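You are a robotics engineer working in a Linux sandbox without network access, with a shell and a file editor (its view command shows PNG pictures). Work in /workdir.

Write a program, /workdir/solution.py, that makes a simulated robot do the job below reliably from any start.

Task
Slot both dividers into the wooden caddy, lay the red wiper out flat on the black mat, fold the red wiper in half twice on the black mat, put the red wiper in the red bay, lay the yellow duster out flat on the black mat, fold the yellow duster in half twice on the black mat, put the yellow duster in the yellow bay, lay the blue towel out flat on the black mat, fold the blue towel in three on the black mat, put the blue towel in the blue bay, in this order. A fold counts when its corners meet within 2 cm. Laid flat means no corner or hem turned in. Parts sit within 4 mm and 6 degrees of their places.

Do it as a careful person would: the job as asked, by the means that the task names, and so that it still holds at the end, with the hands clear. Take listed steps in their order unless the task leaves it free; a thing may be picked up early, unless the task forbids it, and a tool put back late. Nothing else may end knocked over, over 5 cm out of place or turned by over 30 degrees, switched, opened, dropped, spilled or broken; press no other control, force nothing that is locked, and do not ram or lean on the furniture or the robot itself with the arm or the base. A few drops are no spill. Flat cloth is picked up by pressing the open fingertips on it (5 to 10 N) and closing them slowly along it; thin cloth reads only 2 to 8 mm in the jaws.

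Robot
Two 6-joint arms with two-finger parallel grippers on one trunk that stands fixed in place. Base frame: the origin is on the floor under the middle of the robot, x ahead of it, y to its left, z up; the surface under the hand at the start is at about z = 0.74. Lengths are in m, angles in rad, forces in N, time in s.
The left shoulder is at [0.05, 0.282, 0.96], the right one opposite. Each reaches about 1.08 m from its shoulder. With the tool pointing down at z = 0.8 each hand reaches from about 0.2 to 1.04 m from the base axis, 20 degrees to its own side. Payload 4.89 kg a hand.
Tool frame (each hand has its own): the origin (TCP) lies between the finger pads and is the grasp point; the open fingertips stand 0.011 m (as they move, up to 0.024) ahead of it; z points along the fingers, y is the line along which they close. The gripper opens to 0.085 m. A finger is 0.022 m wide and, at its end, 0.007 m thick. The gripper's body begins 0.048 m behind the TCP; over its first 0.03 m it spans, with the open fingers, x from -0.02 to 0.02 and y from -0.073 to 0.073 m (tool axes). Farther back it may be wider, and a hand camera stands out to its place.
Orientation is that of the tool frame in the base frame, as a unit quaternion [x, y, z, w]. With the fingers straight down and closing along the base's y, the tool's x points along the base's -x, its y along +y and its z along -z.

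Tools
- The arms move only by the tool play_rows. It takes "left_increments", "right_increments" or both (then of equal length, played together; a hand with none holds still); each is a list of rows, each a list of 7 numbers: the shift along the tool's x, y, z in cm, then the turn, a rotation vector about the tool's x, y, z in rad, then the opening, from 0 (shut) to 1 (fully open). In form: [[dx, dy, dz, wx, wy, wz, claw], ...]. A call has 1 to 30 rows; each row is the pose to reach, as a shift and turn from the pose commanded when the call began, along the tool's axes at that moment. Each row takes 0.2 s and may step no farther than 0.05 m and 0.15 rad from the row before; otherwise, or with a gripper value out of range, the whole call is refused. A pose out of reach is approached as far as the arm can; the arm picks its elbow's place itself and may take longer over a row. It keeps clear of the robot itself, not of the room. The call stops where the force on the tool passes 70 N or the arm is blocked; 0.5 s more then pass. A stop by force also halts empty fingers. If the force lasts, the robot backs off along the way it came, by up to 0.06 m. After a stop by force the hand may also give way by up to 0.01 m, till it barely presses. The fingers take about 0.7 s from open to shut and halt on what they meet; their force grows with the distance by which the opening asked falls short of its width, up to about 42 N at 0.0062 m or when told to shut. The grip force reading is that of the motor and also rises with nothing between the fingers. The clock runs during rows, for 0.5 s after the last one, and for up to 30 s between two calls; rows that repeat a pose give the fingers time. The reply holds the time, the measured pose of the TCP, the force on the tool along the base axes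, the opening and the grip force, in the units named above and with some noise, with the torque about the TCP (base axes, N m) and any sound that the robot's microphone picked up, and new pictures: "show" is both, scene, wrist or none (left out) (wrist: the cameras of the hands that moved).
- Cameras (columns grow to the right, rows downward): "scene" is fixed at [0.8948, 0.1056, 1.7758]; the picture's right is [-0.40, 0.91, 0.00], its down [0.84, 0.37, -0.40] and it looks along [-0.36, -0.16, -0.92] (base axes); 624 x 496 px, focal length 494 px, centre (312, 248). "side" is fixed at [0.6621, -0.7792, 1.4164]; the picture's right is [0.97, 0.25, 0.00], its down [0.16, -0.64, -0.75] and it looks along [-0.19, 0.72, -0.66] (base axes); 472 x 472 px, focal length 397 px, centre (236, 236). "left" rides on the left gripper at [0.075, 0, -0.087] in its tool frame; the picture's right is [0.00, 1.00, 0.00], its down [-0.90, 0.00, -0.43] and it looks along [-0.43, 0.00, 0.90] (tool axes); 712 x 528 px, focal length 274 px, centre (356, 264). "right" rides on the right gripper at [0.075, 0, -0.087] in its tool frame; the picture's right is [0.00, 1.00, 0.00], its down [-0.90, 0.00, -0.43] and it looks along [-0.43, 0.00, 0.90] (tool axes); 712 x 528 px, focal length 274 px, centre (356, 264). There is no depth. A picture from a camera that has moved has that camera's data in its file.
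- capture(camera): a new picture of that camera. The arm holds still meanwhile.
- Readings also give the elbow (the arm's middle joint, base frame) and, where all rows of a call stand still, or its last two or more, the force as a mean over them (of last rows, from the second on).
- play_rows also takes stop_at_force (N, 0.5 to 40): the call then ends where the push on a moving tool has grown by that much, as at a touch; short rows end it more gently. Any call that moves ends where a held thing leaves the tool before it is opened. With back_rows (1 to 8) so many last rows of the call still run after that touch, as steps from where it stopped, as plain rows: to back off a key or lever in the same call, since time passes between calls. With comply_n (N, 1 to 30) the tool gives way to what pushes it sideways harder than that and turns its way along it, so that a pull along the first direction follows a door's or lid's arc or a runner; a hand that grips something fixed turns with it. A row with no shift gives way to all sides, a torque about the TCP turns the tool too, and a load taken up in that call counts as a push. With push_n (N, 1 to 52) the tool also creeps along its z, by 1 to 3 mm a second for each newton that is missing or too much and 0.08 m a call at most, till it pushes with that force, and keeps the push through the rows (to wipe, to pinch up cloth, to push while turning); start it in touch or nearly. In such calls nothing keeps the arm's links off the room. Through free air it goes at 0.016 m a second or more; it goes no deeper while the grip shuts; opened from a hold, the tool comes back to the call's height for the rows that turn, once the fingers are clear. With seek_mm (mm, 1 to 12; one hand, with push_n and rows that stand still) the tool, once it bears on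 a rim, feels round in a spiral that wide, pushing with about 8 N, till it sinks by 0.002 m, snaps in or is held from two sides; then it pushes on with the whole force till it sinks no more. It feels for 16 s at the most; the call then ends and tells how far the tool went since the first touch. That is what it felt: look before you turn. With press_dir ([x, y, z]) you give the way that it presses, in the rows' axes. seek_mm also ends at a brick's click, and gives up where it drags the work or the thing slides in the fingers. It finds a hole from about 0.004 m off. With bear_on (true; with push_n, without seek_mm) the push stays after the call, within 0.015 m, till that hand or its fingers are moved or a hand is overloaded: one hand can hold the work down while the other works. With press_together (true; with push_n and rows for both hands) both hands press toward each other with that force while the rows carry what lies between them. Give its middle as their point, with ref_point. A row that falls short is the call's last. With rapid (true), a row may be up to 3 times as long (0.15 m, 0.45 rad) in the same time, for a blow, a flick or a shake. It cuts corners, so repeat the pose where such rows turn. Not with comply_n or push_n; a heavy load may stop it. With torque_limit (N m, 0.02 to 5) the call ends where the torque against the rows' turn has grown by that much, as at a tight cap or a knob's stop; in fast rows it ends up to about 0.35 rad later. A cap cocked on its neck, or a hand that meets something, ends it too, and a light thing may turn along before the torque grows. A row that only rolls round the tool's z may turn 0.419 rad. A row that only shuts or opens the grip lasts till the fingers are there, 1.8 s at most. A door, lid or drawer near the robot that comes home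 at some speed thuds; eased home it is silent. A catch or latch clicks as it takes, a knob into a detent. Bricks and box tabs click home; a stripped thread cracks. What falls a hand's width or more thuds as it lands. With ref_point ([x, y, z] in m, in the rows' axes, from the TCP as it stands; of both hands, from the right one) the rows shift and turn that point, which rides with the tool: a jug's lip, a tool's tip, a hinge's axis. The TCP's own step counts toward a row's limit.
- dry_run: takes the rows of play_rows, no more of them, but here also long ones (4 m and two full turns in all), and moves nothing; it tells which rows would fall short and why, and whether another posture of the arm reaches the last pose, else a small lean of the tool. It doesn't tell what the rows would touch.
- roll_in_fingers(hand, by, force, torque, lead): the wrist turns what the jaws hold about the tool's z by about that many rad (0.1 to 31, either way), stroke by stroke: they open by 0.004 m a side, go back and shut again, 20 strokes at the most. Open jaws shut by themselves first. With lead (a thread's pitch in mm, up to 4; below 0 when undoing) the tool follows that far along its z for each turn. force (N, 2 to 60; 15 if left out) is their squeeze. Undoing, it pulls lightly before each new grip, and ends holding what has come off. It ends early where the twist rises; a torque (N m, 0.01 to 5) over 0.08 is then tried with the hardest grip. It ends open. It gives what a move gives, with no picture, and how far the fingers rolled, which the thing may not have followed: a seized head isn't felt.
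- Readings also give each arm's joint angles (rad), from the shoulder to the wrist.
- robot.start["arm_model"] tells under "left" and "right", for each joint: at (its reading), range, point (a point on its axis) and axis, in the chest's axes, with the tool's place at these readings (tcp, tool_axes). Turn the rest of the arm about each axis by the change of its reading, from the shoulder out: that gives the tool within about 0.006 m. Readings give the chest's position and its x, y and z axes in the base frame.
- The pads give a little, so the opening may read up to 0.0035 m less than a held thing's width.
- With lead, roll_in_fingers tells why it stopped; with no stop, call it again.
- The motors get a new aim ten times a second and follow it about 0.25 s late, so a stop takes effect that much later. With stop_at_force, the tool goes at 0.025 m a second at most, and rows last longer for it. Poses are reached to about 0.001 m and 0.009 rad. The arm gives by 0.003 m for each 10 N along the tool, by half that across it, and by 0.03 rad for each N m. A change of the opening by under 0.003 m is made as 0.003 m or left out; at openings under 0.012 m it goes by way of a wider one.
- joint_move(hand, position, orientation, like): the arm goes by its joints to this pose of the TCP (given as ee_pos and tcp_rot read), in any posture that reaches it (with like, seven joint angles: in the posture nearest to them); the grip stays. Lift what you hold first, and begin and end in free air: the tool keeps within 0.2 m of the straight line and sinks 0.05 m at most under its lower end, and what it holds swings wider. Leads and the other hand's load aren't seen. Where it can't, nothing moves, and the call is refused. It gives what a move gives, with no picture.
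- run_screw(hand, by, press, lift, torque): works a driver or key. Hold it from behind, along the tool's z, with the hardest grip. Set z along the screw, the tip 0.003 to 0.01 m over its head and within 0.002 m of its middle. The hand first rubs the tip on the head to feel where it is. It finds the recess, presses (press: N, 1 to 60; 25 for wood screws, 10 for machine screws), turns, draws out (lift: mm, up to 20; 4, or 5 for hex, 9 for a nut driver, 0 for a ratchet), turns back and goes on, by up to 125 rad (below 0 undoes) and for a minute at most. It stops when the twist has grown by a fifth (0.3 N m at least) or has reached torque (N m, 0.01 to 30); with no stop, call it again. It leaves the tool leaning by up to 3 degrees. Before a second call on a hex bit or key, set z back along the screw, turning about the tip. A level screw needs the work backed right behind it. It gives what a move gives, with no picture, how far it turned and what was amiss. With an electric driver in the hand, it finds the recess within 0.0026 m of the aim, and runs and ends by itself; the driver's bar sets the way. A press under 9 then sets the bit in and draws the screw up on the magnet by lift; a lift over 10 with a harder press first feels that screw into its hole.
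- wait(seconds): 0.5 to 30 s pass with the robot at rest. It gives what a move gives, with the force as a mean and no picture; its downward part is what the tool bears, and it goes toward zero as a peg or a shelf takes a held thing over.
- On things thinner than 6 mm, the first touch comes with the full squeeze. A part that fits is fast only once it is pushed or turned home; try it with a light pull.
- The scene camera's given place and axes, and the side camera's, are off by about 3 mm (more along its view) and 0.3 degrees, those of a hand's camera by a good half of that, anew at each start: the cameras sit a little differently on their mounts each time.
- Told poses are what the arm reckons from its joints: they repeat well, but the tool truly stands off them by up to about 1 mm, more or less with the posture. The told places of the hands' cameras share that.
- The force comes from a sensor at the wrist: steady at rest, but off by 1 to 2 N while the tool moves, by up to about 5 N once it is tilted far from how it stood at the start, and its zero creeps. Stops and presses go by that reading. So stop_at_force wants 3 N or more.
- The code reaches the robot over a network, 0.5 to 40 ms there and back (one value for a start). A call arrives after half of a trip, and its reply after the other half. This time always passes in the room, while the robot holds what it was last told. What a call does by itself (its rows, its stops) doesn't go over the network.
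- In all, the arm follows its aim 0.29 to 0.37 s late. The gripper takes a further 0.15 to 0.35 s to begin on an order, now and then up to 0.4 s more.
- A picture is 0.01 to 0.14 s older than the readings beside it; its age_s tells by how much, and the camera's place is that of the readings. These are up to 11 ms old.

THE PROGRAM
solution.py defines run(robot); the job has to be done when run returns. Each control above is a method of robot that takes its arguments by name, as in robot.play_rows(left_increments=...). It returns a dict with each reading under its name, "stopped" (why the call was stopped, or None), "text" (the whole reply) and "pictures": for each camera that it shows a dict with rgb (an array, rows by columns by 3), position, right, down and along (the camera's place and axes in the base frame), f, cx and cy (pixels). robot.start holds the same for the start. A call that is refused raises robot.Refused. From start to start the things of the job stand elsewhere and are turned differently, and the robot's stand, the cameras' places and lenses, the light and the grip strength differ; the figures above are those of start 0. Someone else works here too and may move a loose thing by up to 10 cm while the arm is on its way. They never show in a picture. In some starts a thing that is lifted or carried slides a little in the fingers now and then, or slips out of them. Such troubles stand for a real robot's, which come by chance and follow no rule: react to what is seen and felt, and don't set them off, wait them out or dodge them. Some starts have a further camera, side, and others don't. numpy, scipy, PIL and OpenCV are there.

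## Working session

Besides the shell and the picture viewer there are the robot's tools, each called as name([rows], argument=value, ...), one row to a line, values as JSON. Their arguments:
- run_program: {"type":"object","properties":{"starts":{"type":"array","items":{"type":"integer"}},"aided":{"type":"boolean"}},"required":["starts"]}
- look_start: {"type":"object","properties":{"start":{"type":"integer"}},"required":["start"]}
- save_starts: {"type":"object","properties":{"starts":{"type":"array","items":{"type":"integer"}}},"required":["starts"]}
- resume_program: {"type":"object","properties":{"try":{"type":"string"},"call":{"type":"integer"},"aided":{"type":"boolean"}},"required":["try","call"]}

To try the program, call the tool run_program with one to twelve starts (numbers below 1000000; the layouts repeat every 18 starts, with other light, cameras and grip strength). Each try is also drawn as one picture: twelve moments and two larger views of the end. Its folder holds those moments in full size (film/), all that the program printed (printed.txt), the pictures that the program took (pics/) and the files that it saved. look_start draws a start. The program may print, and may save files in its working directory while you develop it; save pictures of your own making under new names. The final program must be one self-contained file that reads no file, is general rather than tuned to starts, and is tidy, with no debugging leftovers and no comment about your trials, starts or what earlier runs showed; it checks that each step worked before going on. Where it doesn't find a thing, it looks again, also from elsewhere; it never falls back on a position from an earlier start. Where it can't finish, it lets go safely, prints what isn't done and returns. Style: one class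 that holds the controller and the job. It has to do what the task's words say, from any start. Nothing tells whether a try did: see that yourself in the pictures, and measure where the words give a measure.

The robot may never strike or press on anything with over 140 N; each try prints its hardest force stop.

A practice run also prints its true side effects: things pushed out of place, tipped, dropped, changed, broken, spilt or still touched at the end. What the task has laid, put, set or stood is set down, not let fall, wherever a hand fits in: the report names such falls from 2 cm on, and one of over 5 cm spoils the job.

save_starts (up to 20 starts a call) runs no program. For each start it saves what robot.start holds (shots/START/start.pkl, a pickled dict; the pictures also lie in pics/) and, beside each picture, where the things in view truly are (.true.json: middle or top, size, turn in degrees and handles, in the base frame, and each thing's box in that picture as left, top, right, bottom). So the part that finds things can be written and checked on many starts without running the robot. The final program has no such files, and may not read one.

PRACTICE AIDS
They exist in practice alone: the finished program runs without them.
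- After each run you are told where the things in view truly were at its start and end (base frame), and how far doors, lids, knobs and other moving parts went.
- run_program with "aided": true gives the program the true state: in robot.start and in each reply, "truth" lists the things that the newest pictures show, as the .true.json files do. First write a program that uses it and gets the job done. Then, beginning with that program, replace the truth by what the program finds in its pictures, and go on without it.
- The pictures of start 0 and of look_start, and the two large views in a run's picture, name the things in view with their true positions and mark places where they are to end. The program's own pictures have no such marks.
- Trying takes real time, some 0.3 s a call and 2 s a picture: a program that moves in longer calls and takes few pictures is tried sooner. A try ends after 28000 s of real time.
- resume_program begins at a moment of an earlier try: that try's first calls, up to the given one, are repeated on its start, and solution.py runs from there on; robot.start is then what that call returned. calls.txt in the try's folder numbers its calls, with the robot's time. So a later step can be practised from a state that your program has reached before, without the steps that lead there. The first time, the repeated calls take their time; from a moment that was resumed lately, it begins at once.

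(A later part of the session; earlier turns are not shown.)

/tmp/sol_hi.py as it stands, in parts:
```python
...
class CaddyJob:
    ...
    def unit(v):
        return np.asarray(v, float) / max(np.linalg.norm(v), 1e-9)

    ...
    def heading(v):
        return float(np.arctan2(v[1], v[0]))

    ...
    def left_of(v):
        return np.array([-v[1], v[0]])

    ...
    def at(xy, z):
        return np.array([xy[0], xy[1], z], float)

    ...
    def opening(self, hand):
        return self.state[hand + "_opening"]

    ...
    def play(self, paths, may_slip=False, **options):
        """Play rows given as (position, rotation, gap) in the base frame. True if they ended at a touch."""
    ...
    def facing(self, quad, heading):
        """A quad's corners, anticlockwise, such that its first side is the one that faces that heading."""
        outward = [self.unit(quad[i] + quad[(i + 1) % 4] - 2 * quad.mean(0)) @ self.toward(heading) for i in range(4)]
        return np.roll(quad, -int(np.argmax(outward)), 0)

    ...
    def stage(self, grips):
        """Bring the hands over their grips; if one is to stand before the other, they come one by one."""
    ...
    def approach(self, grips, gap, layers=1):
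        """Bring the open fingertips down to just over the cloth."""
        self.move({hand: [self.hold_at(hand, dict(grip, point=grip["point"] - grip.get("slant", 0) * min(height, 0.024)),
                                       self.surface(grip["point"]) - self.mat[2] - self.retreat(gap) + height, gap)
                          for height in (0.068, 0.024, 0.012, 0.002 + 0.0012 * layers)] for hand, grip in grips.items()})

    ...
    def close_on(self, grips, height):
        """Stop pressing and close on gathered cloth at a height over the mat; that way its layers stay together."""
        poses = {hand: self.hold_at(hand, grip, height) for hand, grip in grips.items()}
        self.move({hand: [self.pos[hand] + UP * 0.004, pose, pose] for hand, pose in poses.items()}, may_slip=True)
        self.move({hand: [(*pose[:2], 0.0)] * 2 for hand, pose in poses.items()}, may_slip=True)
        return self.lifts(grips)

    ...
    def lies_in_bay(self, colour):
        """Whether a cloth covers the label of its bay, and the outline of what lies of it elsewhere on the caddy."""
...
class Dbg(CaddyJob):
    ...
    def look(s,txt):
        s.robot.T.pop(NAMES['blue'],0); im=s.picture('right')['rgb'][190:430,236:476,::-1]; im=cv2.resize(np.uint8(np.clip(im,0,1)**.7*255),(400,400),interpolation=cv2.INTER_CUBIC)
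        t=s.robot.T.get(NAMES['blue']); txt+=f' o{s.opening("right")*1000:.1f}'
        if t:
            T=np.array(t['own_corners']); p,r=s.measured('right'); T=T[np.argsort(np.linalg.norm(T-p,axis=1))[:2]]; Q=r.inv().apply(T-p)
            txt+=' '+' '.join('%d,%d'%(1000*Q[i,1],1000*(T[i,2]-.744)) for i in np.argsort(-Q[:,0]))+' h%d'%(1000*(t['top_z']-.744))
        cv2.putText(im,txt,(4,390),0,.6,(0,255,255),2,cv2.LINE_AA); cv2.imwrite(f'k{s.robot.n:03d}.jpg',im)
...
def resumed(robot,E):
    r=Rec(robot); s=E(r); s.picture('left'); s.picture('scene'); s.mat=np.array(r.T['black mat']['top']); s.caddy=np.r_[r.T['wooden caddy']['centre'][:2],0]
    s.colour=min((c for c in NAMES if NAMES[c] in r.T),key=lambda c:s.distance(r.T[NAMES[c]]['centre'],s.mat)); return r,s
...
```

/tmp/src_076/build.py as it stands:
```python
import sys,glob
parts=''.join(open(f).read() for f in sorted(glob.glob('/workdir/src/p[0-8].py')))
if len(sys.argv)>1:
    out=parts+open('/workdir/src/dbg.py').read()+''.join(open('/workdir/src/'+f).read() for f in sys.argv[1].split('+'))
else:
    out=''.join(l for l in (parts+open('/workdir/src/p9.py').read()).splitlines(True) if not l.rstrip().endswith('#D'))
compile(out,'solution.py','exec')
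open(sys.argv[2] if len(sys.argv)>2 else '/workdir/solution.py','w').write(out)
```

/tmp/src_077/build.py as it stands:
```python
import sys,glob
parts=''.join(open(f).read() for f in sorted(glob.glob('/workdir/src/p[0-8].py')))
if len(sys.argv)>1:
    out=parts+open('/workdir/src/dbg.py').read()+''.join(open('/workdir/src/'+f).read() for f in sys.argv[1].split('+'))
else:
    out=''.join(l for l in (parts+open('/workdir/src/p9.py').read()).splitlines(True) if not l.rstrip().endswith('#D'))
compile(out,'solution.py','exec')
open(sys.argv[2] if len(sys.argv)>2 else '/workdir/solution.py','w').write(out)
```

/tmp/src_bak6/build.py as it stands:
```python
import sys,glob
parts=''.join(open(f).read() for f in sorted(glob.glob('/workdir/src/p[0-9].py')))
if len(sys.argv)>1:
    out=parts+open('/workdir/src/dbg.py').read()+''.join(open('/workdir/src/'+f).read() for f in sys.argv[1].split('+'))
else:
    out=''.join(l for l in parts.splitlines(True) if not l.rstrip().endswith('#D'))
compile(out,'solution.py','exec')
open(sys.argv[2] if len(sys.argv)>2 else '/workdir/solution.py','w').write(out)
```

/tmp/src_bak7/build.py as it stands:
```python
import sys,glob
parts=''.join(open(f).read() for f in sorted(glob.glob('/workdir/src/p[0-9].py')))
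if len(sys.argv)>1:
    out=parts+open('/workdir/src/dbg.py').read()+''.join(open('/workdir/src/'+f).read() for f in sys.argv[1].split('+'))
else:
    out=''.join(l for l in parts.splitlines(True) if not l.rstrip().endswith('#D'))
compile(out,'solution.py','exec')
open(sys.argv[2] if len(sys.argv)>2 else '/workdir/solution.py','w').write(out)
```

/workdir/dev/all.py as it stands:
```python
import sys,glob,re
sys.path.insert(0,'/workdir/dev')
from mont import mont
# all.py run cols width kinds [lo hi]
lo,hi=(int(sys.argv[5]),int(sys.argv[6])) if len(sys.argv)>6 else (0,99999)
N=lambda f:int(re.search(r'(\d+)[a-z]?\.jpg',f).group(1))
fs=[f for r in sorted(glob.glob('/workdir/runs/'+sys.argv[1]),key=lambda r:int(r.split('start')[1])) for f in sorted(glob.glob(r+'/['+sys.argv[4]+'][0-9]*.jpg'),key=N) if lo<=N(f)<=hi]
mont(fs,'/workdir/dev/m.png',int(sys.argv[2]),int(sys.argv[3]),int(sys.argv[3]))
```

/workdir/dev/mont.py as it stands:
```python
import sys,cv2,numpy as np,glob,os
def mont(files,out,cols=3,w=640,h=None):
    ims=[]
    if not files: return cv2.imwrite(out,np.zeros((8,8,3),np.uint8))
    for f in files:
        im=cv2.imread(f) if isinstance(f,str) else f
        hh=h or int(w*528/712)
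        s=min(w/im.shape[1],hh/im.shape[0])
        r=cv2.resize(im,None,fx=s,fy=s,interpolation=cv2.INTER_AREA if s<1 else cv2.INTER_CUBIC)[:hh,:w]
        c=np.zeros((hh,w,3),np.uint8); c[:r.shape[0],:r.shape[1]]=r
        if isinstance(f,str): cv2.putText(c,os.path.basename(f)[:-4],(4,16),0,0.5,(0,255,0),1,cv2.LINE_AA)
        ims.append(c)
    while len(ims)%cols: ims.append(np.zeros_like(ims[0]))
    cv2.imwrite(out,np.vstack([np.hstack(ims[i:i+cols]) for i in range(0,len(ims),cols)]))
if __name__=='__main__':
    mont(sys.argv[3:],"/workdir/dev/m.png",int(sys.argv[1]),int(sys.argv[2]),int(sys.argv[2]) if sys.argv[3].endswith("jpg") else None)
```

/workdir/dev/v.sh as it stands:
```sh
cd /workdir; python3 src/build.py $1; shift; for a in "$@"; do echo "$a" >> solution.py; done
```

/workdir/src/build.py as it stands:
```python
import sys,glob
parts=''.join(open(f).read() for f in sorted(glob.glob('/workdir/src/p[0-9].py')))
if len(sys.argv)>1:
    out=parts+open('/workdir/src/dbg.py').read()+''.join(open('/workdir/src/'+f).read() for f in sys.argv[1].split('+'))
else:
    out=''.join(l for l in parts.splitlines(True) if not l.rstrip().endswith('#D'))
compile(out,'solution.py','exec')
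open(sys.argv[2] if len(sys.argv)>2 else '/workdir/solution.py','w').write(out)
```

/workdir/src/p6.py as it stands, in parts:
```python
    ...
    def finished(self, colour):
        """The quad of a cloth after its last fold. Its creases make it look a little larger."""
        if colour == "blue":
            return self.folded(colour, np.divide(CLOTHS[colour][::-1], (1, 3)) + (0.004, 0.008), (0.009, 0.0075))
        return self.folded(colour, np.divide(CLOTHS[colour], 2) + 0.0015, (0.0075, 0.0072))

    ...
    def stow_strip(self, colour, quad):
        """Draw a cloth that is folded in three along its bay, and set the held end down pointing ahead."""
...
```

```bash
cd /workdir; grep -n -E "MOUNT|PIN|FOLD Q" runs/125_start7/log.txt | cut -c1-100; grep -B14 -m1 "PIN" runs/125_start7/log.txt | cut -c1-130
cat > src/x125.py <<'EOF'
def run(robot):
    r,s=resumed(robot,Dbg); s.mounts=MOUNTS; s.colour=c='blue'; s.leniency=3
    try:
        quad=s.finished(c); inset,gap,nar,lat,force,give,steps=V
        end=s.facing(quad,-np.pi/2)[:2].mean(0); out=s.unit(end-quad.mean(0))
        grips={"right":dict(point=end-out*inset-s.left_of(out)*lat,out=out,yaw=s.heading(out)+np.pi/2,pitch=0.0)}
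        s.stage(grips); s.approach(grips,gap,3); g=-out*give*(gap-nar)/2
        s.play({'right':[(s.pos['right']+s.at(g,0)*f,s.rot['right'],gap+(nar-gap)*f) for f in [0]*4+list(np.arange(1,steps+1)/steps)+[1]]},True,push_n=force)
        grips['right']['point']=grips['right']['point']+g
        s.look('g'); s.close_on(grips,.005); s.look('h'); print('READING',s.opening('right'))
    except Exception: print(traceback.format_exc())
EOF
```

```text
11:  * MOUNT left [0.0021, 0.0005, -0.0003] [0.3608, -0.023, -0.0002, -0.0072] [0.3599, -0.0271, -0.
17:  * MOUNT right [-0.0007, -0.0018, -0.0031] [0.3589, -0.0261, -0.0015, -0.0156] [0.3626, -0.0246,
129:  * FOLD Q281/91/282/92 a2 o2.8/2.8 38,-138 -40,-136 -38,136 39,137 h14
140:  * PIN 1 0 4.0
151:  * FOLD Q278/90/278/93 a2 o4.0 43,-135 -36,-136 -43,135 36,135 h13
159:  * PIN 0 1 4.8
170:  * FOLD Q266/90/264/94 a5 o4.8 42,-134 -36,-135 -44,135 36,134 h16
377:  * FOLD Q280/92/283/91 a2 o2.4/2.8 45,-136 -32,-136 -45,136 33,137 h14
388:  * PIN 1 0 4.8
398:  * FOLD Q283/92/280/92 a2 o4.8 50,-133 -26,-137 -52,131 28,138 h13
#96 170.6 capture{'camera': 'left'}
  * truth blue 0.35 0.758 [[0.406, 0.126, 0.755], [0.484, 0.124, 0.745], [0.482, -0.148, 0.745], [0.405, -0.149, 0.758]]
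  * SEE blue  o2.8/2.8 A259 35%
  * FOLD Q281/91/282/92 a2 o2.8/2.8 38,-138 -40,-136 -38,136 39,137 h14
#97 172.9 {'rapid': True} | L [0.3922,0.3542,1.0145] F[-0.4,-0.2,-0.5] o84.8 | R [0.3929,-0.4053,1.0133] F[0.1,1.0,-0.1] o85.2
#98 174.4 {'rapid': True} | R [0.4147,-0.3757,1.0693] F[-0.5,0.0,0.2] o85.2
#99 174.4 capture{'camera': 'right'}
#100 177.0 {'rapid': True} | L [0.3924,0.3549,1.0146] F[-0.2,-0.6,-0.9] o84.8 | R [0.4288,-0.0956,0.8779] F[-0.2,0.7,0.8] o85.2
#101 178.8  | R [0.4283,-0.0959,0.7662] F[-0.4,0.8,0.4] o69.2
#102 181.3 {'push_n': 6} | R [0.4297,-0.0957,0.7701] F[0.9,-0.6,8.4] o27.2 T[-0.22, -0.08, -0.03]
#103 182.7  | R [0.4272,-0.0952,0.7711] F[0.1,0.1,2.1] o26.4
#104 183.8  | R [0.4279,-0.0953,0.7724] F[0.4,0.3,0.7] o4.4
#105 184.8  | R [0.4274,-0.0958,0.7923] F[-0.5,0.6,-0.7] o4.0
#106 184.8 capture{'camera': 'right'}
  * PIN 1 0 4.0
```

```bash
cd /workdir; cat > dev/s.sh <<'EOF'
sh /workdir/dev/v.sh x125.py "MOUNTS={'left':np.array([0.0021, 0.0005, -0.0003]),'right':np.array([-0.0007, -0.0018, -0.0031])}" "$@"
EOF
sh dev/s.sh "V=(.0585,.069,.029,.02,10,0,1)"
```

```text
(no output)
```

resume_program(try="125_start7", call=96, aided=true)

```text
start 7: the program ran to its end; ended at 184 s after 12 calls; force stops 0; side effects: wp towel is still touched; picture: runs/126_start7/film.png
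truly, at the start (base frame, m): long divider middle [0.693, -0.311, 0.772], turned -100.0 degrees; short divider middle [0.654, -0.304, 0.772], turned -100.0 degrees; red wiper middle [0.625, -0.038, 0.756], its own corners [[0.586, 0.06, 0.76], [0.564, -0.022, 0.741], [0.666, -0.074, 0.741], [0.629, 0.037, 0.743]], 24% lying open; black mat top [0.362, -0.025, 0.744], turned -90.0 degrees; red bay top [0.322, -0.305, 0.746], turned -90.0 degrees; yellow duster middle [0.802, -0.02, 0.753], its own corners [[0.811, 0.097, 0.741], [0.782, 0.007, 0.74], [0.746, -0.125, 0.741], [0.829, 0.009, 0.778]], 23% lying open; yellow bay top [0.512, -0.305, 0.746], turned -90.0 degrees; blue towel middle [0.586, 0.245, 0.757], its own corners [[0.622, 0.317, 0.741], [0.583, 0.241, 0.741], [0.557, 0.151, 0.741], [0.473, 0.203, 0.741]], 27% lying open; blue bay top [0.417, -0.46, 0.746], turned -90.0 degrees; divider rest middle [0.673, -0.307, 0.752], turned -100.0 degrees; wooden caddy middle [0.417, -0.375, 0.762], turned -90.0 degrees
truly, at the end (base frame, m): long divider middle [0.693, -0.311, 0.772], turned -100.0 degrees; short divider middle [0.654, -0.304, 0.772], turned -100.0 degrees; red wiper middle [0.622, -0.039, 0.753], its own corners [[0.557, 0.05, 0.741], [0.564, -0.02, 0.741], [0.666, -0.074, 0.741], [0.626, 0.034, 0.743]], 27% lying open; black mat top [0.362, -0.025, 0.744], turned -90.0 degrees; red bay top [0.322, -0.305, 0.746], turned -90.0 degrees; yellow duster middle [0.802, -0.02, 0.753], its own corners [[0.811, 0.097, 0.741], [0.782, 0.007, 0.74], [0.746, -0.125, 0.741], [0.829, 0.009, 0.778]], 23% lying open; yellow bay top [0.512, -0.305, 0.746], turned -90.0 degrees; blue towel middle [0.438, -0.035, 0.754], its own corners [[0.384, 0.083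, 0.755], [0.462, 0.088, 0.745], [0.476, -0.123, 0.745], [0.404, -0.118, 0.752]], 28% lying open; blue bay top [0.417, -0.46, 0.746], turned -90.0 degrees; wooden caddy middle [0.417, -0.375, 0.762], turned -90.0 degrees; divider rest middle [0.673, -0.307, 0.752], turned -100.0 degrees; red scrap tray middle [0.577, 0.415, 0.756], turned -90.0 degrees; blue impeller middle [0.527, 0.54, 0.758], turned -78.0 degrees; cracked impeller middle [0.637, 0.54, 0.758], turned -90.0 degrees
READING 0.0048
```

```bash
cd /workdir; sh dev/s.sh "V=(.0585,.069,.029,.02,6,1,4)"
```

```text
(no output)
```

resume_program(try="125_start7", call=96, aided=true)

```text
start 7: the program ran to its end; ended at 184 s after 12 calls; force stops 0; side effects: wp towel is still touched; picture: runs/127_start7/film.png
truly, at the start (base frame, m): long divider middle [0.693, -0.311, 0.772], turned -100.0 degrees; short divider middle [0.654, -0.304, 0.772], turned -100.0 degrees; red wiper middle [0.625, -0.038, 0.756], its own corners [[0.586, 0.06, 0.76], [0.564, -0.022, 0.741], [0.666, -0.074, 0.741], [0.629, 0.037, 0.743]], 24% lying open; black mat top [0.362, -0.025, 0.744], turned -90.0 degrees; red bay top [0.322, -0.305, 0.746], turned -90.0 degrees; yellow duster middle [0.802, -0.02, 0.753], its own corners [[0.811, 0.097, 0.741], [0.782, 0.007, 0.74], [0.746, -0.125, 0.741], [0.829, 0.009, 0.778]], 23% lying open; yellow bay top [0.512, -0.305, 0.746], turned -90.0 degrees; blue towel middle [0.586, 0.245, 0.757], its own corners [[0.622, 0.317, 0.741], [0.583, 0.241, 0.741], [0.557, 0.151, 0.741], [0.473, 0.203, 0.741]], 27% lying open; blue bay top [0.417, -0.46, 0.746], turned -90.0 degrees; divider rest middle [0.673, -0.307, 0.752], turned -100.0 degrees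; wooden caddy middle [0.417, -0.375, 0.762], turned -90.0 degrees
truly, at the end (base frame, m): long divider middle [0.693, -0.311, 0.772], turned -100.0 degrees; short divider middle [0.654, -0.304, 0.772], turned -100.0 degrees; red wiper middle [0.622, -0.039, 0.753], its own corners [[0.557, 0.05, 0.741], [0.564, -0.02, 0.741], [0.666, -0.074, 0.741], [0.626, 0.034, 0.743]], 27% lying open; black mat top [0.362, -0.025, 0.744], turned -90.0 degrees; red bay top [0.322, -0.305, 0.746], turned -90.0 degrees; yellow duster middle [0.802, -0.02, 0.753], its own corners [[0.811, 0.097, 0.741], [0.782, 0.007, 0.74], [0.746, -0.125, 0.741], [0.829, 0.009, 0.778]], 23% lying open; yellow bay top [0.512, -0.305, 0.746], turned -90.0 degrees; blue towel middle [0.443, -0.01, 0.754], its own corners [[0.395, 0.116, 0.755], [0.474, 0.117, 0.745], [0.481, -0.114, 0.745], [0.406, -0.102, 0.755]], 30% lying open; blue bay top [0.417, -0.46, 0.746], turned -90.0 degrees; wooden caddy middle [0.417, -0.375, 0.762], turned -90.0 degrees; red scrap tray middle [0.577, 0.415, 0.756], turned -90.0 degrees; divider rest middle [0.673, -0.307, 0.752], turned -100.0 degrees; blue impeller middle [0.527, 0.54, 0.758], turned -78.0 degrees; cracked impeller middle [0.637, 0.54, 0.758], turned -90.0 degrees
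READING 0.004
```

```bash
cd /workdir; sh dev/s.sh "V=(.0585,.069,.029,.031,6,0,1)"
```

```text
(no output)
```

resume_program(try="125_start7", call=96, aided=true)

```text
start 7: the program ran to its end; ended at 185 s after 12 calls; force stops 0; side effects: wp towel is still touched; picture: runs/128_start7/film.png
truly, at the start (base frame, m): long divider middle [0.693, -0.311, 0.772], turned -100.0 degrees; short divider middle [0.654, -0.304, 0.772], turned -100.0 degrees; red wiper middle [0.625, -0.038, 0.756], its own corners [[0.586, 0.06, 0.76], [0.564, -0.022, 0.741], [0.666, -0.074, 0.741], [0.629, 0.037, 0.743]], 24% lying open; black mat top [0.362, -0.025, 0.744], turned -90.0 degrees; red bay top [0.322, -0.305, 0.746], turned -90.0 degrees; yellow duster middle [0.802, -0.02, 0.753], its own corners [[0.811, 0.097, 0.741], [0.782, 0.007, 0.74], [0.746, -0.125, 0.741], [0.829, 0.009, 0.778]], 23% lying open; yellow bay top [0.512, -0.305, 0.746], turned -90.0 degrees; blue towel middle [0.586, 0.245, 0.757], its own corners [[0.622, 0.317, 0.741], [0.583, 0.241, 0.741], [0.557, 0.151, 0.741], [0.473, 0.203, 0.741]], 27% lying open; blue bay top [0.417, -0.46, 0.746], turned -90.0 degrees; divider rest middle [0.673, -0.307, 0.752], turned -100.0 degrees; wooden caddy middle [0.417, -0.375, 0.762], turned -90.0 degrees
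truly, at the end (base frame, m): long divider middle [0.693, -0.311, 0.772], turned -100.0 degrees; short divider middle [0.654, -0.304, 0.772], turned -100.0 degrees; red wiper middle [0.622, -0.039, 0.753], its own corners [[0.557, 0.05, 0.741], [0.564, -0.02, 0.741], [0.666, -0.074, 0.741], [0.626, 0.034, 0.743]], 27% lying open; black mat top [0.362, -0.025, 0.744], turned -90.0 degrees; red bay top [0.322, -0.305, 0.746], turned -90.0 degrees; yellow duster middle [0.802, -0.02, 0.753], its own corners [[0.811, 0.097, 0.741], [0.782, 0.007, 0.74], [0.746, -0.125, 0.741], [0.829, 0.009, 0.778]], 23% lying open; yellow bay top [0.512, -0.305, 0.746], turned -90.0 degrees; blue towel middle [0.444, -0.028, 0.754], its own corners [[0.394, 0.097, 0.755], [0.473, 0.099, 0.745], [0.483, -0.132, 0.745], [0.406, -0.117, 0.752]], 30% lying open; blue bay top [0.417, -0.46, 0.746], turned -90.0 degrees; wooden caddy middle [0.417, -0.375, 0.762], turned -90.0 degrees; red scrap tray middle [0.577, 0.415, 0.756], turned -90.0 degrees; divider rest middle [0.673, -0.307, 0.752], turned -100.0 degrees; blue impeller middle [0.527, 0.54, 0.758], turned -78.0 degrees; cracked impeller middle [0.637, 0.54, 0.758], turned -90.0 degrees
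READING 0.004
```

```bash
cd /workdir; python3 dev/all.py '12[678]*' 6 300 k
```

```text
(no output)
```

View /workdir/dev/m.png

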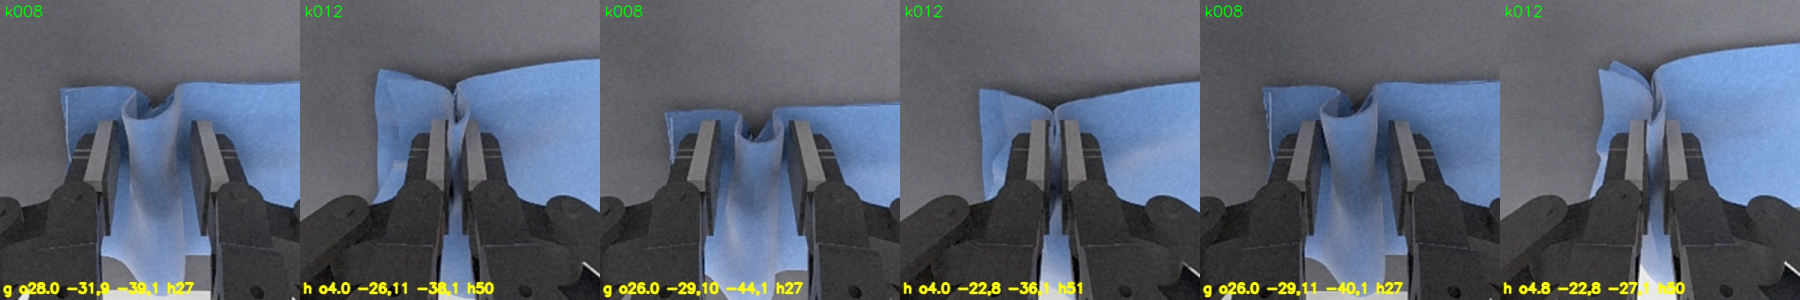

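```bash
cd /workdir; sh dev/s.sh "V=(.0605,.076,.031,.02,8,0,1)"
```

```text
(no output)
```

resume_program(try="125_start7", call=96, aided=true)

```text
start 7: the program ran to its end; ended at 184 s after 12 calls; force stops 0; side effects: wp towel is still touched; picture: runs/129_start7/film.png
truly, at the start (base frame, m): long divider middle [0.693, -0.311, 0.772], turned -100.0 degrees; short divider middle [0.654, -0.304, 0.772], turned -100.0 degrees; red wiper middle [0.625, -0.038, 0.756], its own corners [[0.586, 0.06, 0.76], [0.564, -0.022, 0.741], [0.666, -0.074, 0.741], [0.629, 0.037, 0.743]], 24% lying open; black mat top [0.362, -0.025, 0.744], turned -90.0 degrees; red bay top [0.322, -0.305, 0.746], turned -90.0 degrees; yellow duster middle [0.802, -0.02, 0.753], its own corners [[0.811, 0.097, 0.741], [0.782, 0.007, 0.74], [0.746, -0.125, 0.741], [0.829, 0.009, 0.778]], 23% lying open; yellow bay top [0.512, -0.305, 0.746], turned -90.0 degrees; blue towel middle [0.586, 0.245, 0.757], its own corners [[0.622, 0.317, 0.741], [0.583, 0.241, 0.741], [0.557, 0.151, 0.741], [0.473, 0.203, 0.741]], 27% lying open; blue bay top [0.417, -0.46, 0.746], turned -90.0 degrees; divider rest middle [0.673, -0.307, 0.752], turned -100.0 degrees; wooden caddy middle [0.417, -0.375, 0.762], turned -90.0 degrees
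truly, at the end (base frame, m): long divider middle [0.693, -0.311, 0.772], turned -100.0 degrees; short divider middle [0.654, -0.304, 0.772], turned -100.0 degrees; red wiper middle [0.622, -0.039, 0.753], its own corners [[0.557, 0.05, 0.741], [0.564, -0.02, 0.741], [0.666, -0.074, 0.741], [0.626, 0.034, 0.743]], 27% lying open; black mat top [0.362, -0.025, 0.744], turned -90.0 degrees; red bay top [0.322, -0.305, 0.746], turned -90.0 degrees; yellow duster middle [0.802, -0.02, 0.753], its own corners [[0.811, 0.097, 0.741], [0.782, 0.007, 0.74], [0.746, -0.125, 0.741], [0.829, 0.009, 0.778]], 23% lying open; yellow bay top [0.512, -0.305, 0.746], turned -90.0 degrees; blue towel middle [0.444, -0.036, 0.757], its own corners [[0.397, 0.084, 0.755], [0.475, 0.085, 0.745], [0.478, -0.124, 0.745], [0.403, -0.118, 0.753]], 28% lying open; blue bay top [0.417, -0.46, 0.746], turned -90.0 degrees; wooden caddy middle [0.417, -0.375, 0.762], turned -90.0 degrees; red scrap tray middle [0.577, 0.415, 0.756], turned -90.0 degrees; divider rest middle [0.673, -0.307, 0.752], turned -100.0 degrees; blue impeller middle [0.527, 0.54, 0.758], turned -78.0 degrees; cracked impeller middle [0.637, 0.54, 0.758], turned -90.0 degrees
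READING 0.0092
```

```bash
cd /workdir; sh dev/s.sh "V=(.0605,.05,.016,.02,8,0,1)"
```

```text
(no output)
```

resume_program(try="125_start7", call=96, aided=true)

```text
start 7: the program ran to its end; ended at 184 s after 12 calls; force stops 0; side effects: wp towel is still touched; picture: runs/130_start7/film.png
truly, at the start (base frame, m): long divider middle [0.693, -0.311, 0.772], turned -100.0 degrees; short divider middle [0.654, -0.304, 0.772], turned -100.0 degrees; red wiper middle [0.625, -0.038, 0.756], its own corners [[0.586, 0.06, 0.76], [0.564, -0.022, 0.741], [0.666, -0.074, 0.741], [0.629, 0.037, 0.743]], 24% lying open; black mat top [0.362, -0.025, 0.744], turned -90.0 degrees; red bay top [0.322, -0.305, 0.746], turned -90.0 degrees; yellow duster middle [0.802, -0.02, 0.753], its own corners [[0.811, 0.097, 0.741], [0.782, 0.007, 0.74], [0.746, -0.125, 0.741], [0.829, 0.009, 0.778]], 23% lying open; yellow bay top [0.512, -0.305, 0.746], turned -90.0 degrees; blue towel middle [0.586, 0.245, 0.757], its own corners [[0.622, 0.317, 0.741], [0.583, 0.241, 0.741], [0.557, 0.151, 0.741], [0.473, 0.203, 0.741]], 27% lying open; blue bay top [0.417, -0.46, 0.746], turned -90.0 degrees; divider rest middle [0.673, -0.307, 0.752], turned -100.0 degrees; wooden caddy middle [0.417, -0.375, 0.762], turned -90.0 degrees
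truly, at the end (base frame, m): long divider middle [0.693, -0.311, 0.772], turned -100.0 degrees; short divider middle [0.654, -0.304, 0.772], turned -100.0 degrees; red wiper middle [0.622, -0.039, 0.753], its own corners [[0.557, 0.05, 0.741], [0.564, -0.02, 0.741], [0.666, -0.074, 0.741], [0.626, 0.034, 0.743]], 27% lying open; black mat top [0.362, -0.025, 0.744], turned -90.0 degrees; red bay top [0.322, -0.305, 0.746], turned -90.0 degrees; yellow duster middle [0.802, -0.02, 0.753], its own corners [[0.811, 0.097, 0.741], [0.782, 0.007, 0.74], [0.746, -0.125, 0.741], [0.829, 0.009, 0.778]], 23% lying open; yellow bay top [0.512, -0.305, 0.746], turned -90.0 degrees; blue towel middle [0.445, -0.027, 0.753], its own corners [[0.402, 0.101, 0.755], [0.48, 0.1, 0.745], [0.482, -0.127, 0.745], [0.406, -0.135, 0.754]], 31% lying open; blue bay top [0.417, -0.46, 0.746], turned -90.0 degrees; wooden caddy middle [0.417, -0.375, 0.762], turned -90.0 degrees; divider rest middle [0.673, -0.307, 0.752], turned -100.0 degrees; red scrap tray middle [0.577, 0.415, 0.756], turned -90.0 degrees; blue impeller middle [0.527, 0.54, 0.758], turned -78.0 degrees; cracked impeller middle [0.637, 0.54, 0.758], turned -90.0 degrees
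READING 0.0092
```

```bash
cd /workdir; sh dev/s.sh "V=(.0585,.069,.017,.02,8,0,1)"
```

```text
(no output)
```

resume_program(try="125_start7", call=96, aided=true)

```text
start 7: the program ran to its end; ended at 185 s after 12 calls; force stops 0; side effects: wp towel is still touched; picture: runs/131_start7/film.png
truly, at the start (base frame, m): long divider middle [0.693, -0.311, 0.772], turned -100.0 degrees; short divider middle [0.654, -0.304, 0.772], turned -100.0 degrees; red wiper middle [0.625, -0.038, 0.756], its own corners [[0.586, 0.06, 0.76], [0.564, -0.022, 0.741], [0.666, -0.074, 0.741], [0.629, 0.037, 0.743]], 24% lying open; black mat top [0.362, -0.025, 0.744], turned -90.0 degrees; red bay top [0.322, -0.305, 0.746], turned -90.0 degrees; yellow duster middle [0.802, -0.02, 0.753], its own corners [[0.811, 0.097, 0.741], [0.782, 0.007, 0.74], [0.746, -0.125, 0.741], [0.829, 0.009, 0.778]], 23% lying open; yellow bay top [0.512, -0.305, 0.746], turned -90.0 degrees; blue towel middle [0.586, 0.245, 0.757], its own corners [[0.622, 0.317, 0.741], [0.583, 0.241, 0.741], [0.557, 0.151, 0.741], [0.473, 0.203, 0.741]], 27% lying open; blue bay top [0.417, -0.46, 0.746], turned -90.0 degrees; divider rest middle [0.673, -0.307, 0.752], turned -100.0 degrees; wooden caddy middle [0.417, -0.375, 0.762], turned -90.0 degrees
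truly, at the end (base frame, m): long divider middle [0.693, -0.311, 0.772], turned -100.0 degrees; short divider middle [0.654, -0.304, 0.772], turned -100.0 degrees; red wiper middle [0.622, -0.039, 0.753], its own corners [[0.557, 0.05, 0.741], [0.564, -0.02, 0.741], [0.666, -0.074, 0.741], [0.626, 0.034, 0.743]], 27% lying open; black mat top [0.362, -0.025, 0.744], turned -90.0 degrees; red bay top [0.322, -0.305, 0.746], turned -90.0 degrees; yellow duster middle [0.802, -0.02, 0.753], its own corners [[0.811, 0.097, 0.741], [0.782, 0.007, 0.74], [0.746, -0.125, 0.741], [0.829, 0.009, 0.778]], 23% lying open; yellow bay top [0.512, -0.305, 0.746], turned -90.0 degrees; blue towel middle [0.443, -0.03, 0.755], its own corners [[0.392, 0.094, 0.755], [0.47, 0.097, 0.745], [0.481, -0.134, 0.745], [0.407, -0.122, 0.756]], 30% lying open; blue bay top [0.417, -0.46, 0.746], turned -90.0 degrees; wooden caddy middle [0.417, -0.375, 0.762], turned -90.0 degrees; divider rest middle [0.673, -0.307, 0.752], turned -100.0 degrees; red scrap tray middle [0.577, 0.415, 0.756], turned -90.0 degrees; blue impeller middle [0.527, 0.54, 0.758], turned -78.0 degrees; cracked impeller middle [0.637, 0.54, 0.758], turned -90.0 degrees
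READING 0.0052
```

```bash
cd /workdir; python3 - <<'EOF'
import cv2,glob,numpy as np
ims=[cv2.resize(cv2.imread(f),(300,300)) for f in sorted(glob.glob('runs/129*/k*.jpg')+glob.glob('runs/13[01]*/k*.jpg'))]
cv2.imwrite('dev/m.png',np.hstack(ims))
EOF
```

```text
(no output)
```

View /workdir/dev/m.png

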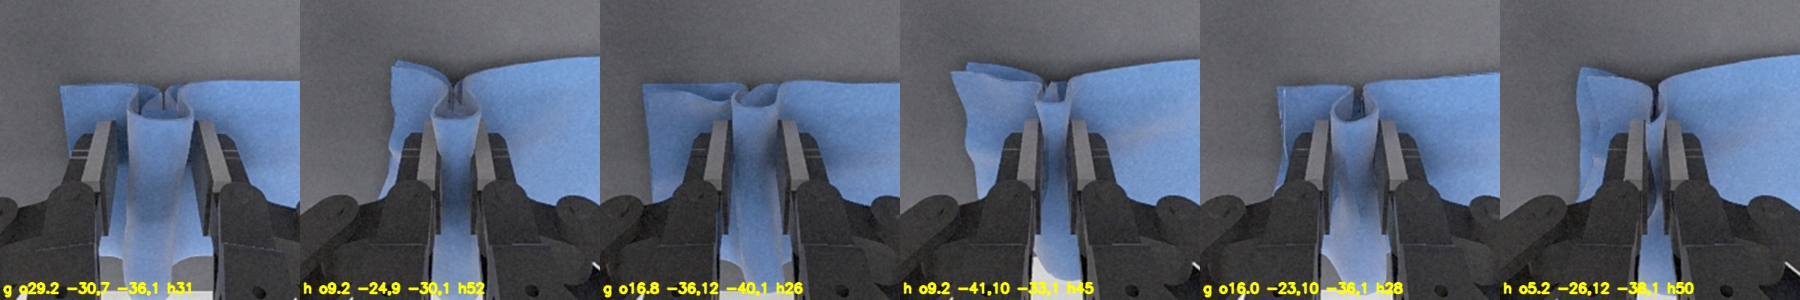

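```bash
cd /workdir; python3 - <<'EOF'
s=open('src/x125.py').read()
s=s.replace("print('READING',s.opening('right'))","print('READING',s.opening('right')); s.pinch_strip=lambda *a:grips; s.stow_strip(c,quad); s.lies_in_bay(c)")
open('src/x125.py','w').write(s)
EOF
sh dev/s.sh "V=(.0605,.076,.031,.02,8,0,1)"
```

```text
(no output)
```

resume_program(try="125_start7", call=96, aided=true)

```text
start 7: the program ran to its end; ended at 214 s after 25 calls; force stops 0; side effects: none; picture: runs/132_start7/film.png
truly, at the start (base frame, m): long divider middle [0.693, -0.311, 0.772], turned -100.0 degrees; short divider middle [0.654, -0.304, 0.772], turned -100.0 degrees; red wiper middle [0.625, -0.038, 0.756], its own corners [[0.586, 0.06, 0.76], [0.564, -0.022, 0.741], [0.666, -0.074, 0.741], [0.629, 0.037, 0.743]], 24% lying open; black mat top [0.362, -0.025, 0.744], turned -90.0 degrees; red bay top [0.322, -0.305, 0.746], turned -90.0 degrees; yellow duster middle [0.802, -0.02, 0.753], its own corners [[0.811, 0.097, 0.741], [0.782, 0.007, 0.74], [0.746, -0.125, 0.741], [0.829, 0.009, 0.778]], 23% lying open; yellow bay top [0.512, -0.305, 0.746], turned -90.0 degrees; blue towel middle [0.586, 0.245, 0.757], its own corners [[0.622, 0.317, 0.741], [0.583, 0.241, 0.741], [0.557, 0.151, 0.741], [0.473, 0.203, 0.741]], 27% lying open; blue bay top [0.417, -0.46, 0.746], turned -90.0 degrees; divider rest middle [0.673, -0.307, 0.752], turned -100.0 degrees; wooden caddy middle [0.417, -0.375, 0.762], turned -90.0 degrees
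truly, at the end (base frame, m): long divider middle [0.693, -0.311, 0.772], turned -100.0 degrees; short divider middle [0.654, -0.304, 0.772], turned -100.0 degrees; red wiper middle [0.622, -0.039, 0.753], its own corners [[0.557, 0.05, 0.741], [0.564, -0.02, 0.741], [0.666, -0.074, 0.741], [0.626, 0.034, 0.743]], 27% lying open; black mat top [0.362, -0.025, 0.744], turned -90.0 degrees; red bay top [0.322, -0.305, 0.746], turned -90.0 degrees; yellow duster middle [0.802, -0.02, 0.753], its own corners [[0.811, 0.097, 0.741], [0.782, 0.007, 0.74], [0.746, -0.125, 0.741], [0.829, 0.009, 0.778]], 23% lying open; yellow bay top [0.512, -0.305, 0.746], turned -90.0 degrees; blue towel middle [0.44, -0.446, 0.752], its own corners [[0.31, -0.492, 0.76], [0.306, -0.421, 0.747], [0.495, -0.421, 0.747], [0.56, -0.481, 0.766]], 34% lying open; blue bay top [0.417, -0.46, 0.746], turned -90.0 degrees; wooden caddy middle [0.417, -0.375, 0.762], turned -90.0 degrees; red scrap tray middle [0.577, 0.415, 0.756], turned -90.0 degrees; blue impeller middle [0.527, 0.54, 0.758], turned -78.0 degrees; short stitching lock middle [0.572, -0.69, 0.748], turned -96.0 degrees; long stitching lock middle [0.572, -0.74, 0.748], turned -90.0 degrees; cracked impeller middle [0.637, 0.54, 0.758], turned -90.0 degrees; medium stitching lock middle [0.572, -0.79, 0.748], turned -84.0 degrees
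READING 0.0092
```

```bash
cd /workdir; sh dev/s.sh "V=(.0585,.069,.029,.02,6,0,1)"
```

```text
(no output)
```

resume_program(try="125_start7", call=96, aided=true)

```text
start 7: the program ran to its end; ended at 211 s after 26 calls; force stops 0; side effects: none; picture: runs/133_start7/film.png
truly, at the start (base frame, m): long divider middle [0.693, -0.311, 0.772], turned -100.0 degrees; short divider middle [0.654, -0.304, 0.772], turned -100.0 degrees; red wiper middle [0.625, -0.038, 0.756], its own corners [[0.586, 0.06, 0.76], [0.564, -0.022, 0.741], [0.666, -0.074, 0.741], [0.629, 0.037, 0.743]], 24% lying open; black mat top [0.362, -0.025, 0.744], turned -90.0 degrees; red bay top [0.322, -0.305, 0.746], turned -90.0 degrees; yellow duster middle [0.802, -0.02, 0.753], its own corners [[0.811, 0.097, 0.741], [0.782, 0.007, 0.74], [0.746, -0.125, 0.741], [0.829, 0.009, 0.778]], 23% lying open; yellow bay top [0.512, -0.305, 0.746], turned -90.0 degrees; blue towel middle [0.586, 0.245, 0.757], its own corners [[0.622, 0.317, 0.741], [0.583, 0.241, 0.741], [0.557, 0.151, 0.741], [0.473, 0.203, 0.741]], 27% lying open; blue bay top [0.417, -0.46, 0.746], turned -90.0 degrees; divider rest middle [0.673, -0.307, 0.752], turned -100.0 degrees; wooden caddy middle [0.417, -0.375, 0.762], turned -90.0 degrees
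truly, at the end (base frame, m): long divider middle [0.693, -0.311, 0.772], turned -100.0 degrees; short divider middle [0.654, -0.304, 0.772], turned -100.0 degrees; red wiper middle [0.622, -0.039, 0.753], its own corners [[0.557, 0.05, 0.741], [0.564, -0.02, 0.741], [0.666, -0.074, 0.741], [0.626, 0.034, 0.743]], 27% lying open; black mat top [0.362, -0.025, 0.744], turned -90.0 degrees; red bay top [0.322, -0.305, 0.746], turned -90.0 degrees; yellow duster middle [0.802, -0.02, 0.753], its own corners [[0.811, 0.097, 0.741], [0.782, 0.007, 0.74], [0.746, -0.125, 0.741], [0.829, 0.009, 0.778]], 23% lying open; yellow bay top [0.512, -0.305, 0.746], turned -90.0 degrees; blue towel middle [0.437, -0.453, 0.752], its own corners [[0.313, -0.497, 0.765], [0.299, -0.47, 0.747], [0.485, -0.439, 0.747], [0.559, -0.481, 0.767]], 35% lying open; blue bay top [0.417, -0.46, 0.746], turned -90.0 degrees; wooden caddy middle [0.417, -0.375, 0.762], turned -90.0 degrees; red scrap tray middle [0.577, 0.415, 0.756], turned -90.0 degrees; blue impeller middle [0.527, 0.54, 0.758], turned -78.0 degrees; short stitching lock middle [0.572, -0.69, 0.748], turned -96.0 degrees; long stitching lock middle [0.572, -0.74, 0.748], turned -90.0 degrees; cracked impeller middle [0.637, 0.54, 0.758], turned -90.0 degrees; medium stitching lock middle [0.572, -0.79, 0.748], turned -84.0 degrees
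READING 0.004
```

```bash
cd /workdir; python3 - <<'EOF'
import cv2,glob,numpy as np
ims=[cv2.resize(cv2.imread(f),(320,320)) for f in sorted(glob.glob('runs/13[23]*/k*.jpg'))]
cv2.imwrite('dev/m.png',np.vstack([np.hstack(ims[:4]),np.hstack(ims[4:8])]))
EOF
```

```text
(no output)
```

View /workdir/dev/m.png

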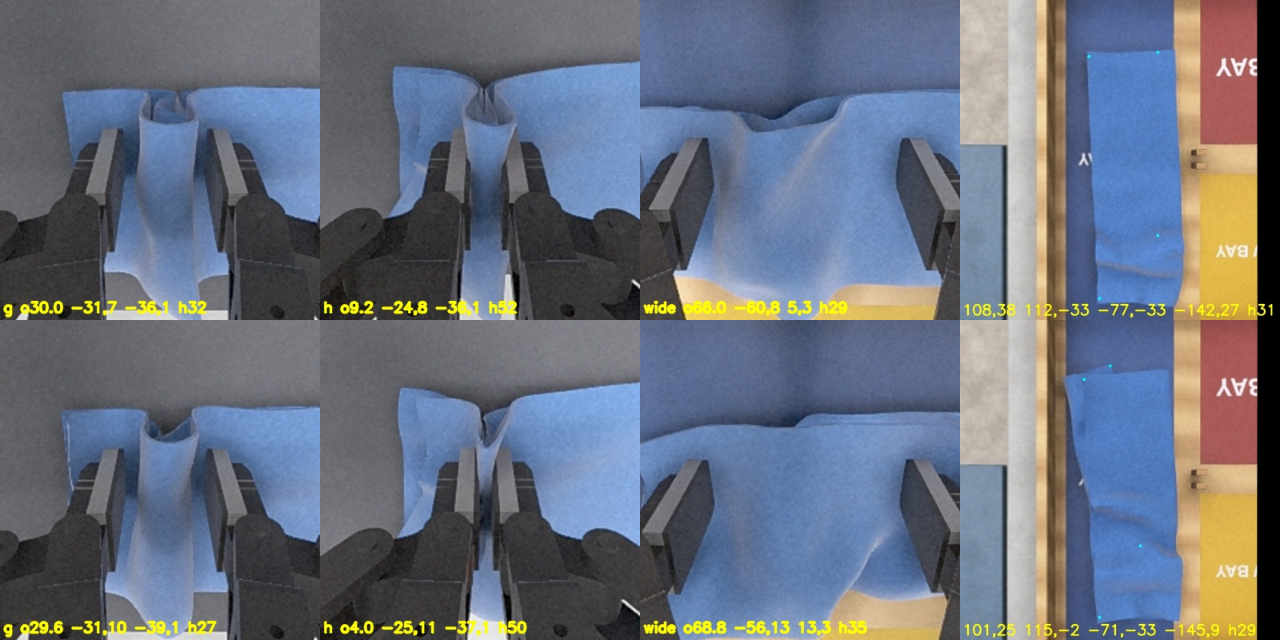

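```bash
cd /workdir; sh dev/s.sh "V=(.0585,.069,.029,-.014,6,0,1)"
```

```text
(no output)
```

resume_program(try="125_start7", call=96, aided=true)

```text
start 7: the program ran to its end; ended at 211 s after 25 calls; force stops 0; side effects: none; picture: runs/134_start7/film.png
truly, at the start (base frame, m): long divider middle [0.693, -0.311, 0.772], turned -100.0 degrees; short divider middle [0.654, -0.304, 0.772], turned -100.0 degrees; red wiper middle [0.625, -0.038, 0.756], its own corners [[0.586, 0.06, 0.76], [0.564, -0.022, 0.741], [0.666, -0.074, 0.741], [0.629, 0.037, 0.743]], 24% lying open; black mat top [0.362, -0.025, 0.744], turned -90.0 degrees; red bay top [0.322, -0.305, 0.746], turned -90.0 degrees; yellow duster middle [0.802, -0.02, 0.753], its own corners [[0.811, 0.097, 0.741], [0.782, 0.007, 0.74], [0.746, -0.125, 0.741], [0.829, 0.009, 0.778]], 23% lying open; yellow bay top [0.512, -0.305, 0.746], turned -90.0 degrees; blue towel middle [0.586, 0.245, 0.757], its own corners [[0.622, 0.317, 0.741], [0.583, 0.241, 0.741], [0.557, 0.151, 0.741], [0.473, 0.203, 0.741]], 27% lying open; blue bay top [0.417, -0.46, 0.746], turned -90.0 degrees; divider rest middle [0.673, -0.307, 0.752], turned -100.0 degrees; wooden caddy middle [0.417, -0.375, 0.762], turned -90.0 degrees
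truly, at the end (base frame, m): long divider middle [0.693, -0.311, 0.772], turned -100.0 degrees; short divider middle [0.654, -0.304, 0.772], turned -100.0 degrees; red wiper middle [0.622, -0.039, 0.753], its own corners [[0.557, 0.05, 0.741], [0.564, -0.02, 0.741], [0.666, -0.074, 0.741], [0.626, 0.034, 0.743]], 27% lying open; black mat top [0.362, -0.025, 0.744], turned -90.0 degrees; red bay top [0.322, -0.305, 0.746], turned -90.0 degrees; yellow duster middle [0.802, -0.02, 0.753], its own corners [[0.811, 0.097, 0.741], [0.782, 0.007, 0.74], [0.746, -0.125, 0.741], [0.829, 0.009, 0.778]], 23% lying open; yellow bay top [0.512, -0.305, 0.746], turned -90.0 degrees; blue towel middle [0.424, -0.474, 0.75], its own corners [[0.286, -0.508, 0.756], [0.292, -0.434, 0.747], [0.552, -0.439, 0.747], [0.559, -0.517, 0.759]], 36% lying open; blue bay top [0.417, -0.46, 0.746], turned -90.0 degrees; wooden caddy middle [0.417, -0.375, 0.762], turned -90.0 degrees; red scrap tray middle [0.577, 0.415, 0.756], turned -90.0 degrees; blue impeller middle [0.527, 0.54, 0.758], turned -78.0 degrees; short stitching lock middle [0.572, -0.69, 0.748], turned -96.0 degrees; long stitching lock middle [0.572, -0.74, 0.748], turned -90.0 degrees; cracked impeller middle [0.637, 0.54, 0.758], turned -90.0 degrees; medium stitching lock middle [0.572, -0.79, 0.748], turned -84.0 degrees
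READING 0.0048
```

```bash
cd /workdir; sh dev/s.sh "V=(.0605,.076,.031,-.01,8,0,1)"
```

```text
(no output)
```

resume_program(try="125_start7", call=96, aided=true)

```text
start 7: the program ran to its end; ended at 212 s after 26 calls; force stops 0; side effects: none; picture: runs/135_start7/film.png
truly, at the start (base frame, m): long divider middle [0.693, -0.311, 0.772], turned -100.0 degrees; short divider middle [0.654, -0.304, 0.772], turned -100.0 degrees; red wiper middle [0.625, -0.038, 0.756], its own corners [[0.586, 0.06, 0.76], [0.564, -0.022, 0.741], [0.666, -0.074, 0.741], [0.629, 0.037, 0.743]], 24% lying open; black mat top [0.362, -0.025, 0.744], turned -90.0 degrees; red bay top [0.322, -0.305, 0.746], turned -90.0 degrees; yellow duster middle [0.802, -0.02, 0.753], its own corners [[0.811, 0.097, 0.741], [0.782, 0.007, 0.74], [0.746, -0.125, 0.741], [0.829, 0.009, 0.778]], 23% lying open; yellow bay top [0.512, -0.305, 0.746], turned -90.0 degrees; blue towel middle [0.586, 0.245, 0.757], its own corners [[0.622, 0.317, 0.741], [0.583, 0.241, 0.741], [0.557, 0.151, 0.741], [0.473, 0.203, 0.741]], 27% lying open; blue bay top [0.417, -0.46, 0.746], turned -90.0 degrees; divider rest middle [0.673, -0.307, 0.752], turned -100.0 degrees; wooden caddy middle [0.417, -0.375, 0.762], turned -90.0 degrees
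truly, at the end (base frame, m): long divider middle [0.693, -0.311, 0.772], turned -100.0 degrees; short divider middle [0.654, -0.304, 0.772], turned -100.0 degrees; red wiper middle [0.622, -0.039, 0.753], its own corners [[0.557, 0.05, 0.741], [0.564, -0.02, 0.741], [0.666, -0.074, 0.741], [0.626, 0.034, 0.743]], 27% lying open; black mat top [0.362, -0.025, 0.744], turned -90.0 degrees; red bay top [0.322, -0.305, 0.746], turned -90.0 degrees; yellow duster middle [0.802, -0.02, 0.753], its own corners [[0.811, 0.097, 0.741], [0.782, 0.007, 0.74], [0.746, -0.125, 0.741], [0.829, 0.009, 0.778]], 23% lying open; yellow bay top [0.512, -0.305, 0.746], turned -90.0 degrees; blue towel middle [0.437, -0.468, 0.752], its own corners [[0.312, -0.519, 0.749], [0.313, -0.421, 0.747], [0.552, -0.435, 0.747], [0.556, -0.511, 0.758]], 33% lying open; blue bay top [0.417, -0.46, 0.746], turned -90.0 degrees; wooden caddy middle [0.417, -0.375, 0.762], turned -90.0 degrees; red scrap tray middle [0.577, 0.415, 0.756], turned -90.0 degrees; blue impeller middle [0.527, 0.54, 0.758], turned -78.0 degrees; short stitching lock middle [0.572, -0.69, 0.748], turned -96.0 degrees; long stitching lock middle [0.572, -0.74, 0.748], turned -90.0 degrees; cracked impeller middle [0.637, 0.54, 0.758], turned -90.0 degrees; medium stitching lock middle [0.572, -0.79, 0.748], turned -84.0 degrees
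READING 0.0072
```

```bash
cd /workdir; cat > dev/kk.py <<'EOF'
import cv2,glob,numpy as np,sys
rows=[]
for n in sys.argv[1:]:
    ims=[cv2.resize(cv2.imread(f),(320,320)) for f in sorted(glob.glob(f'runs/{n}*/k*.jpg'))][:4]
    rows.append(np.hstack(ims+[ims[0]*0]*(4-len(ims))))
cv2.imwrite('dev/m.png',np.vstack(rows))
EOF
python3 dev/kk.py 134 135
```

```text
(no output)
```

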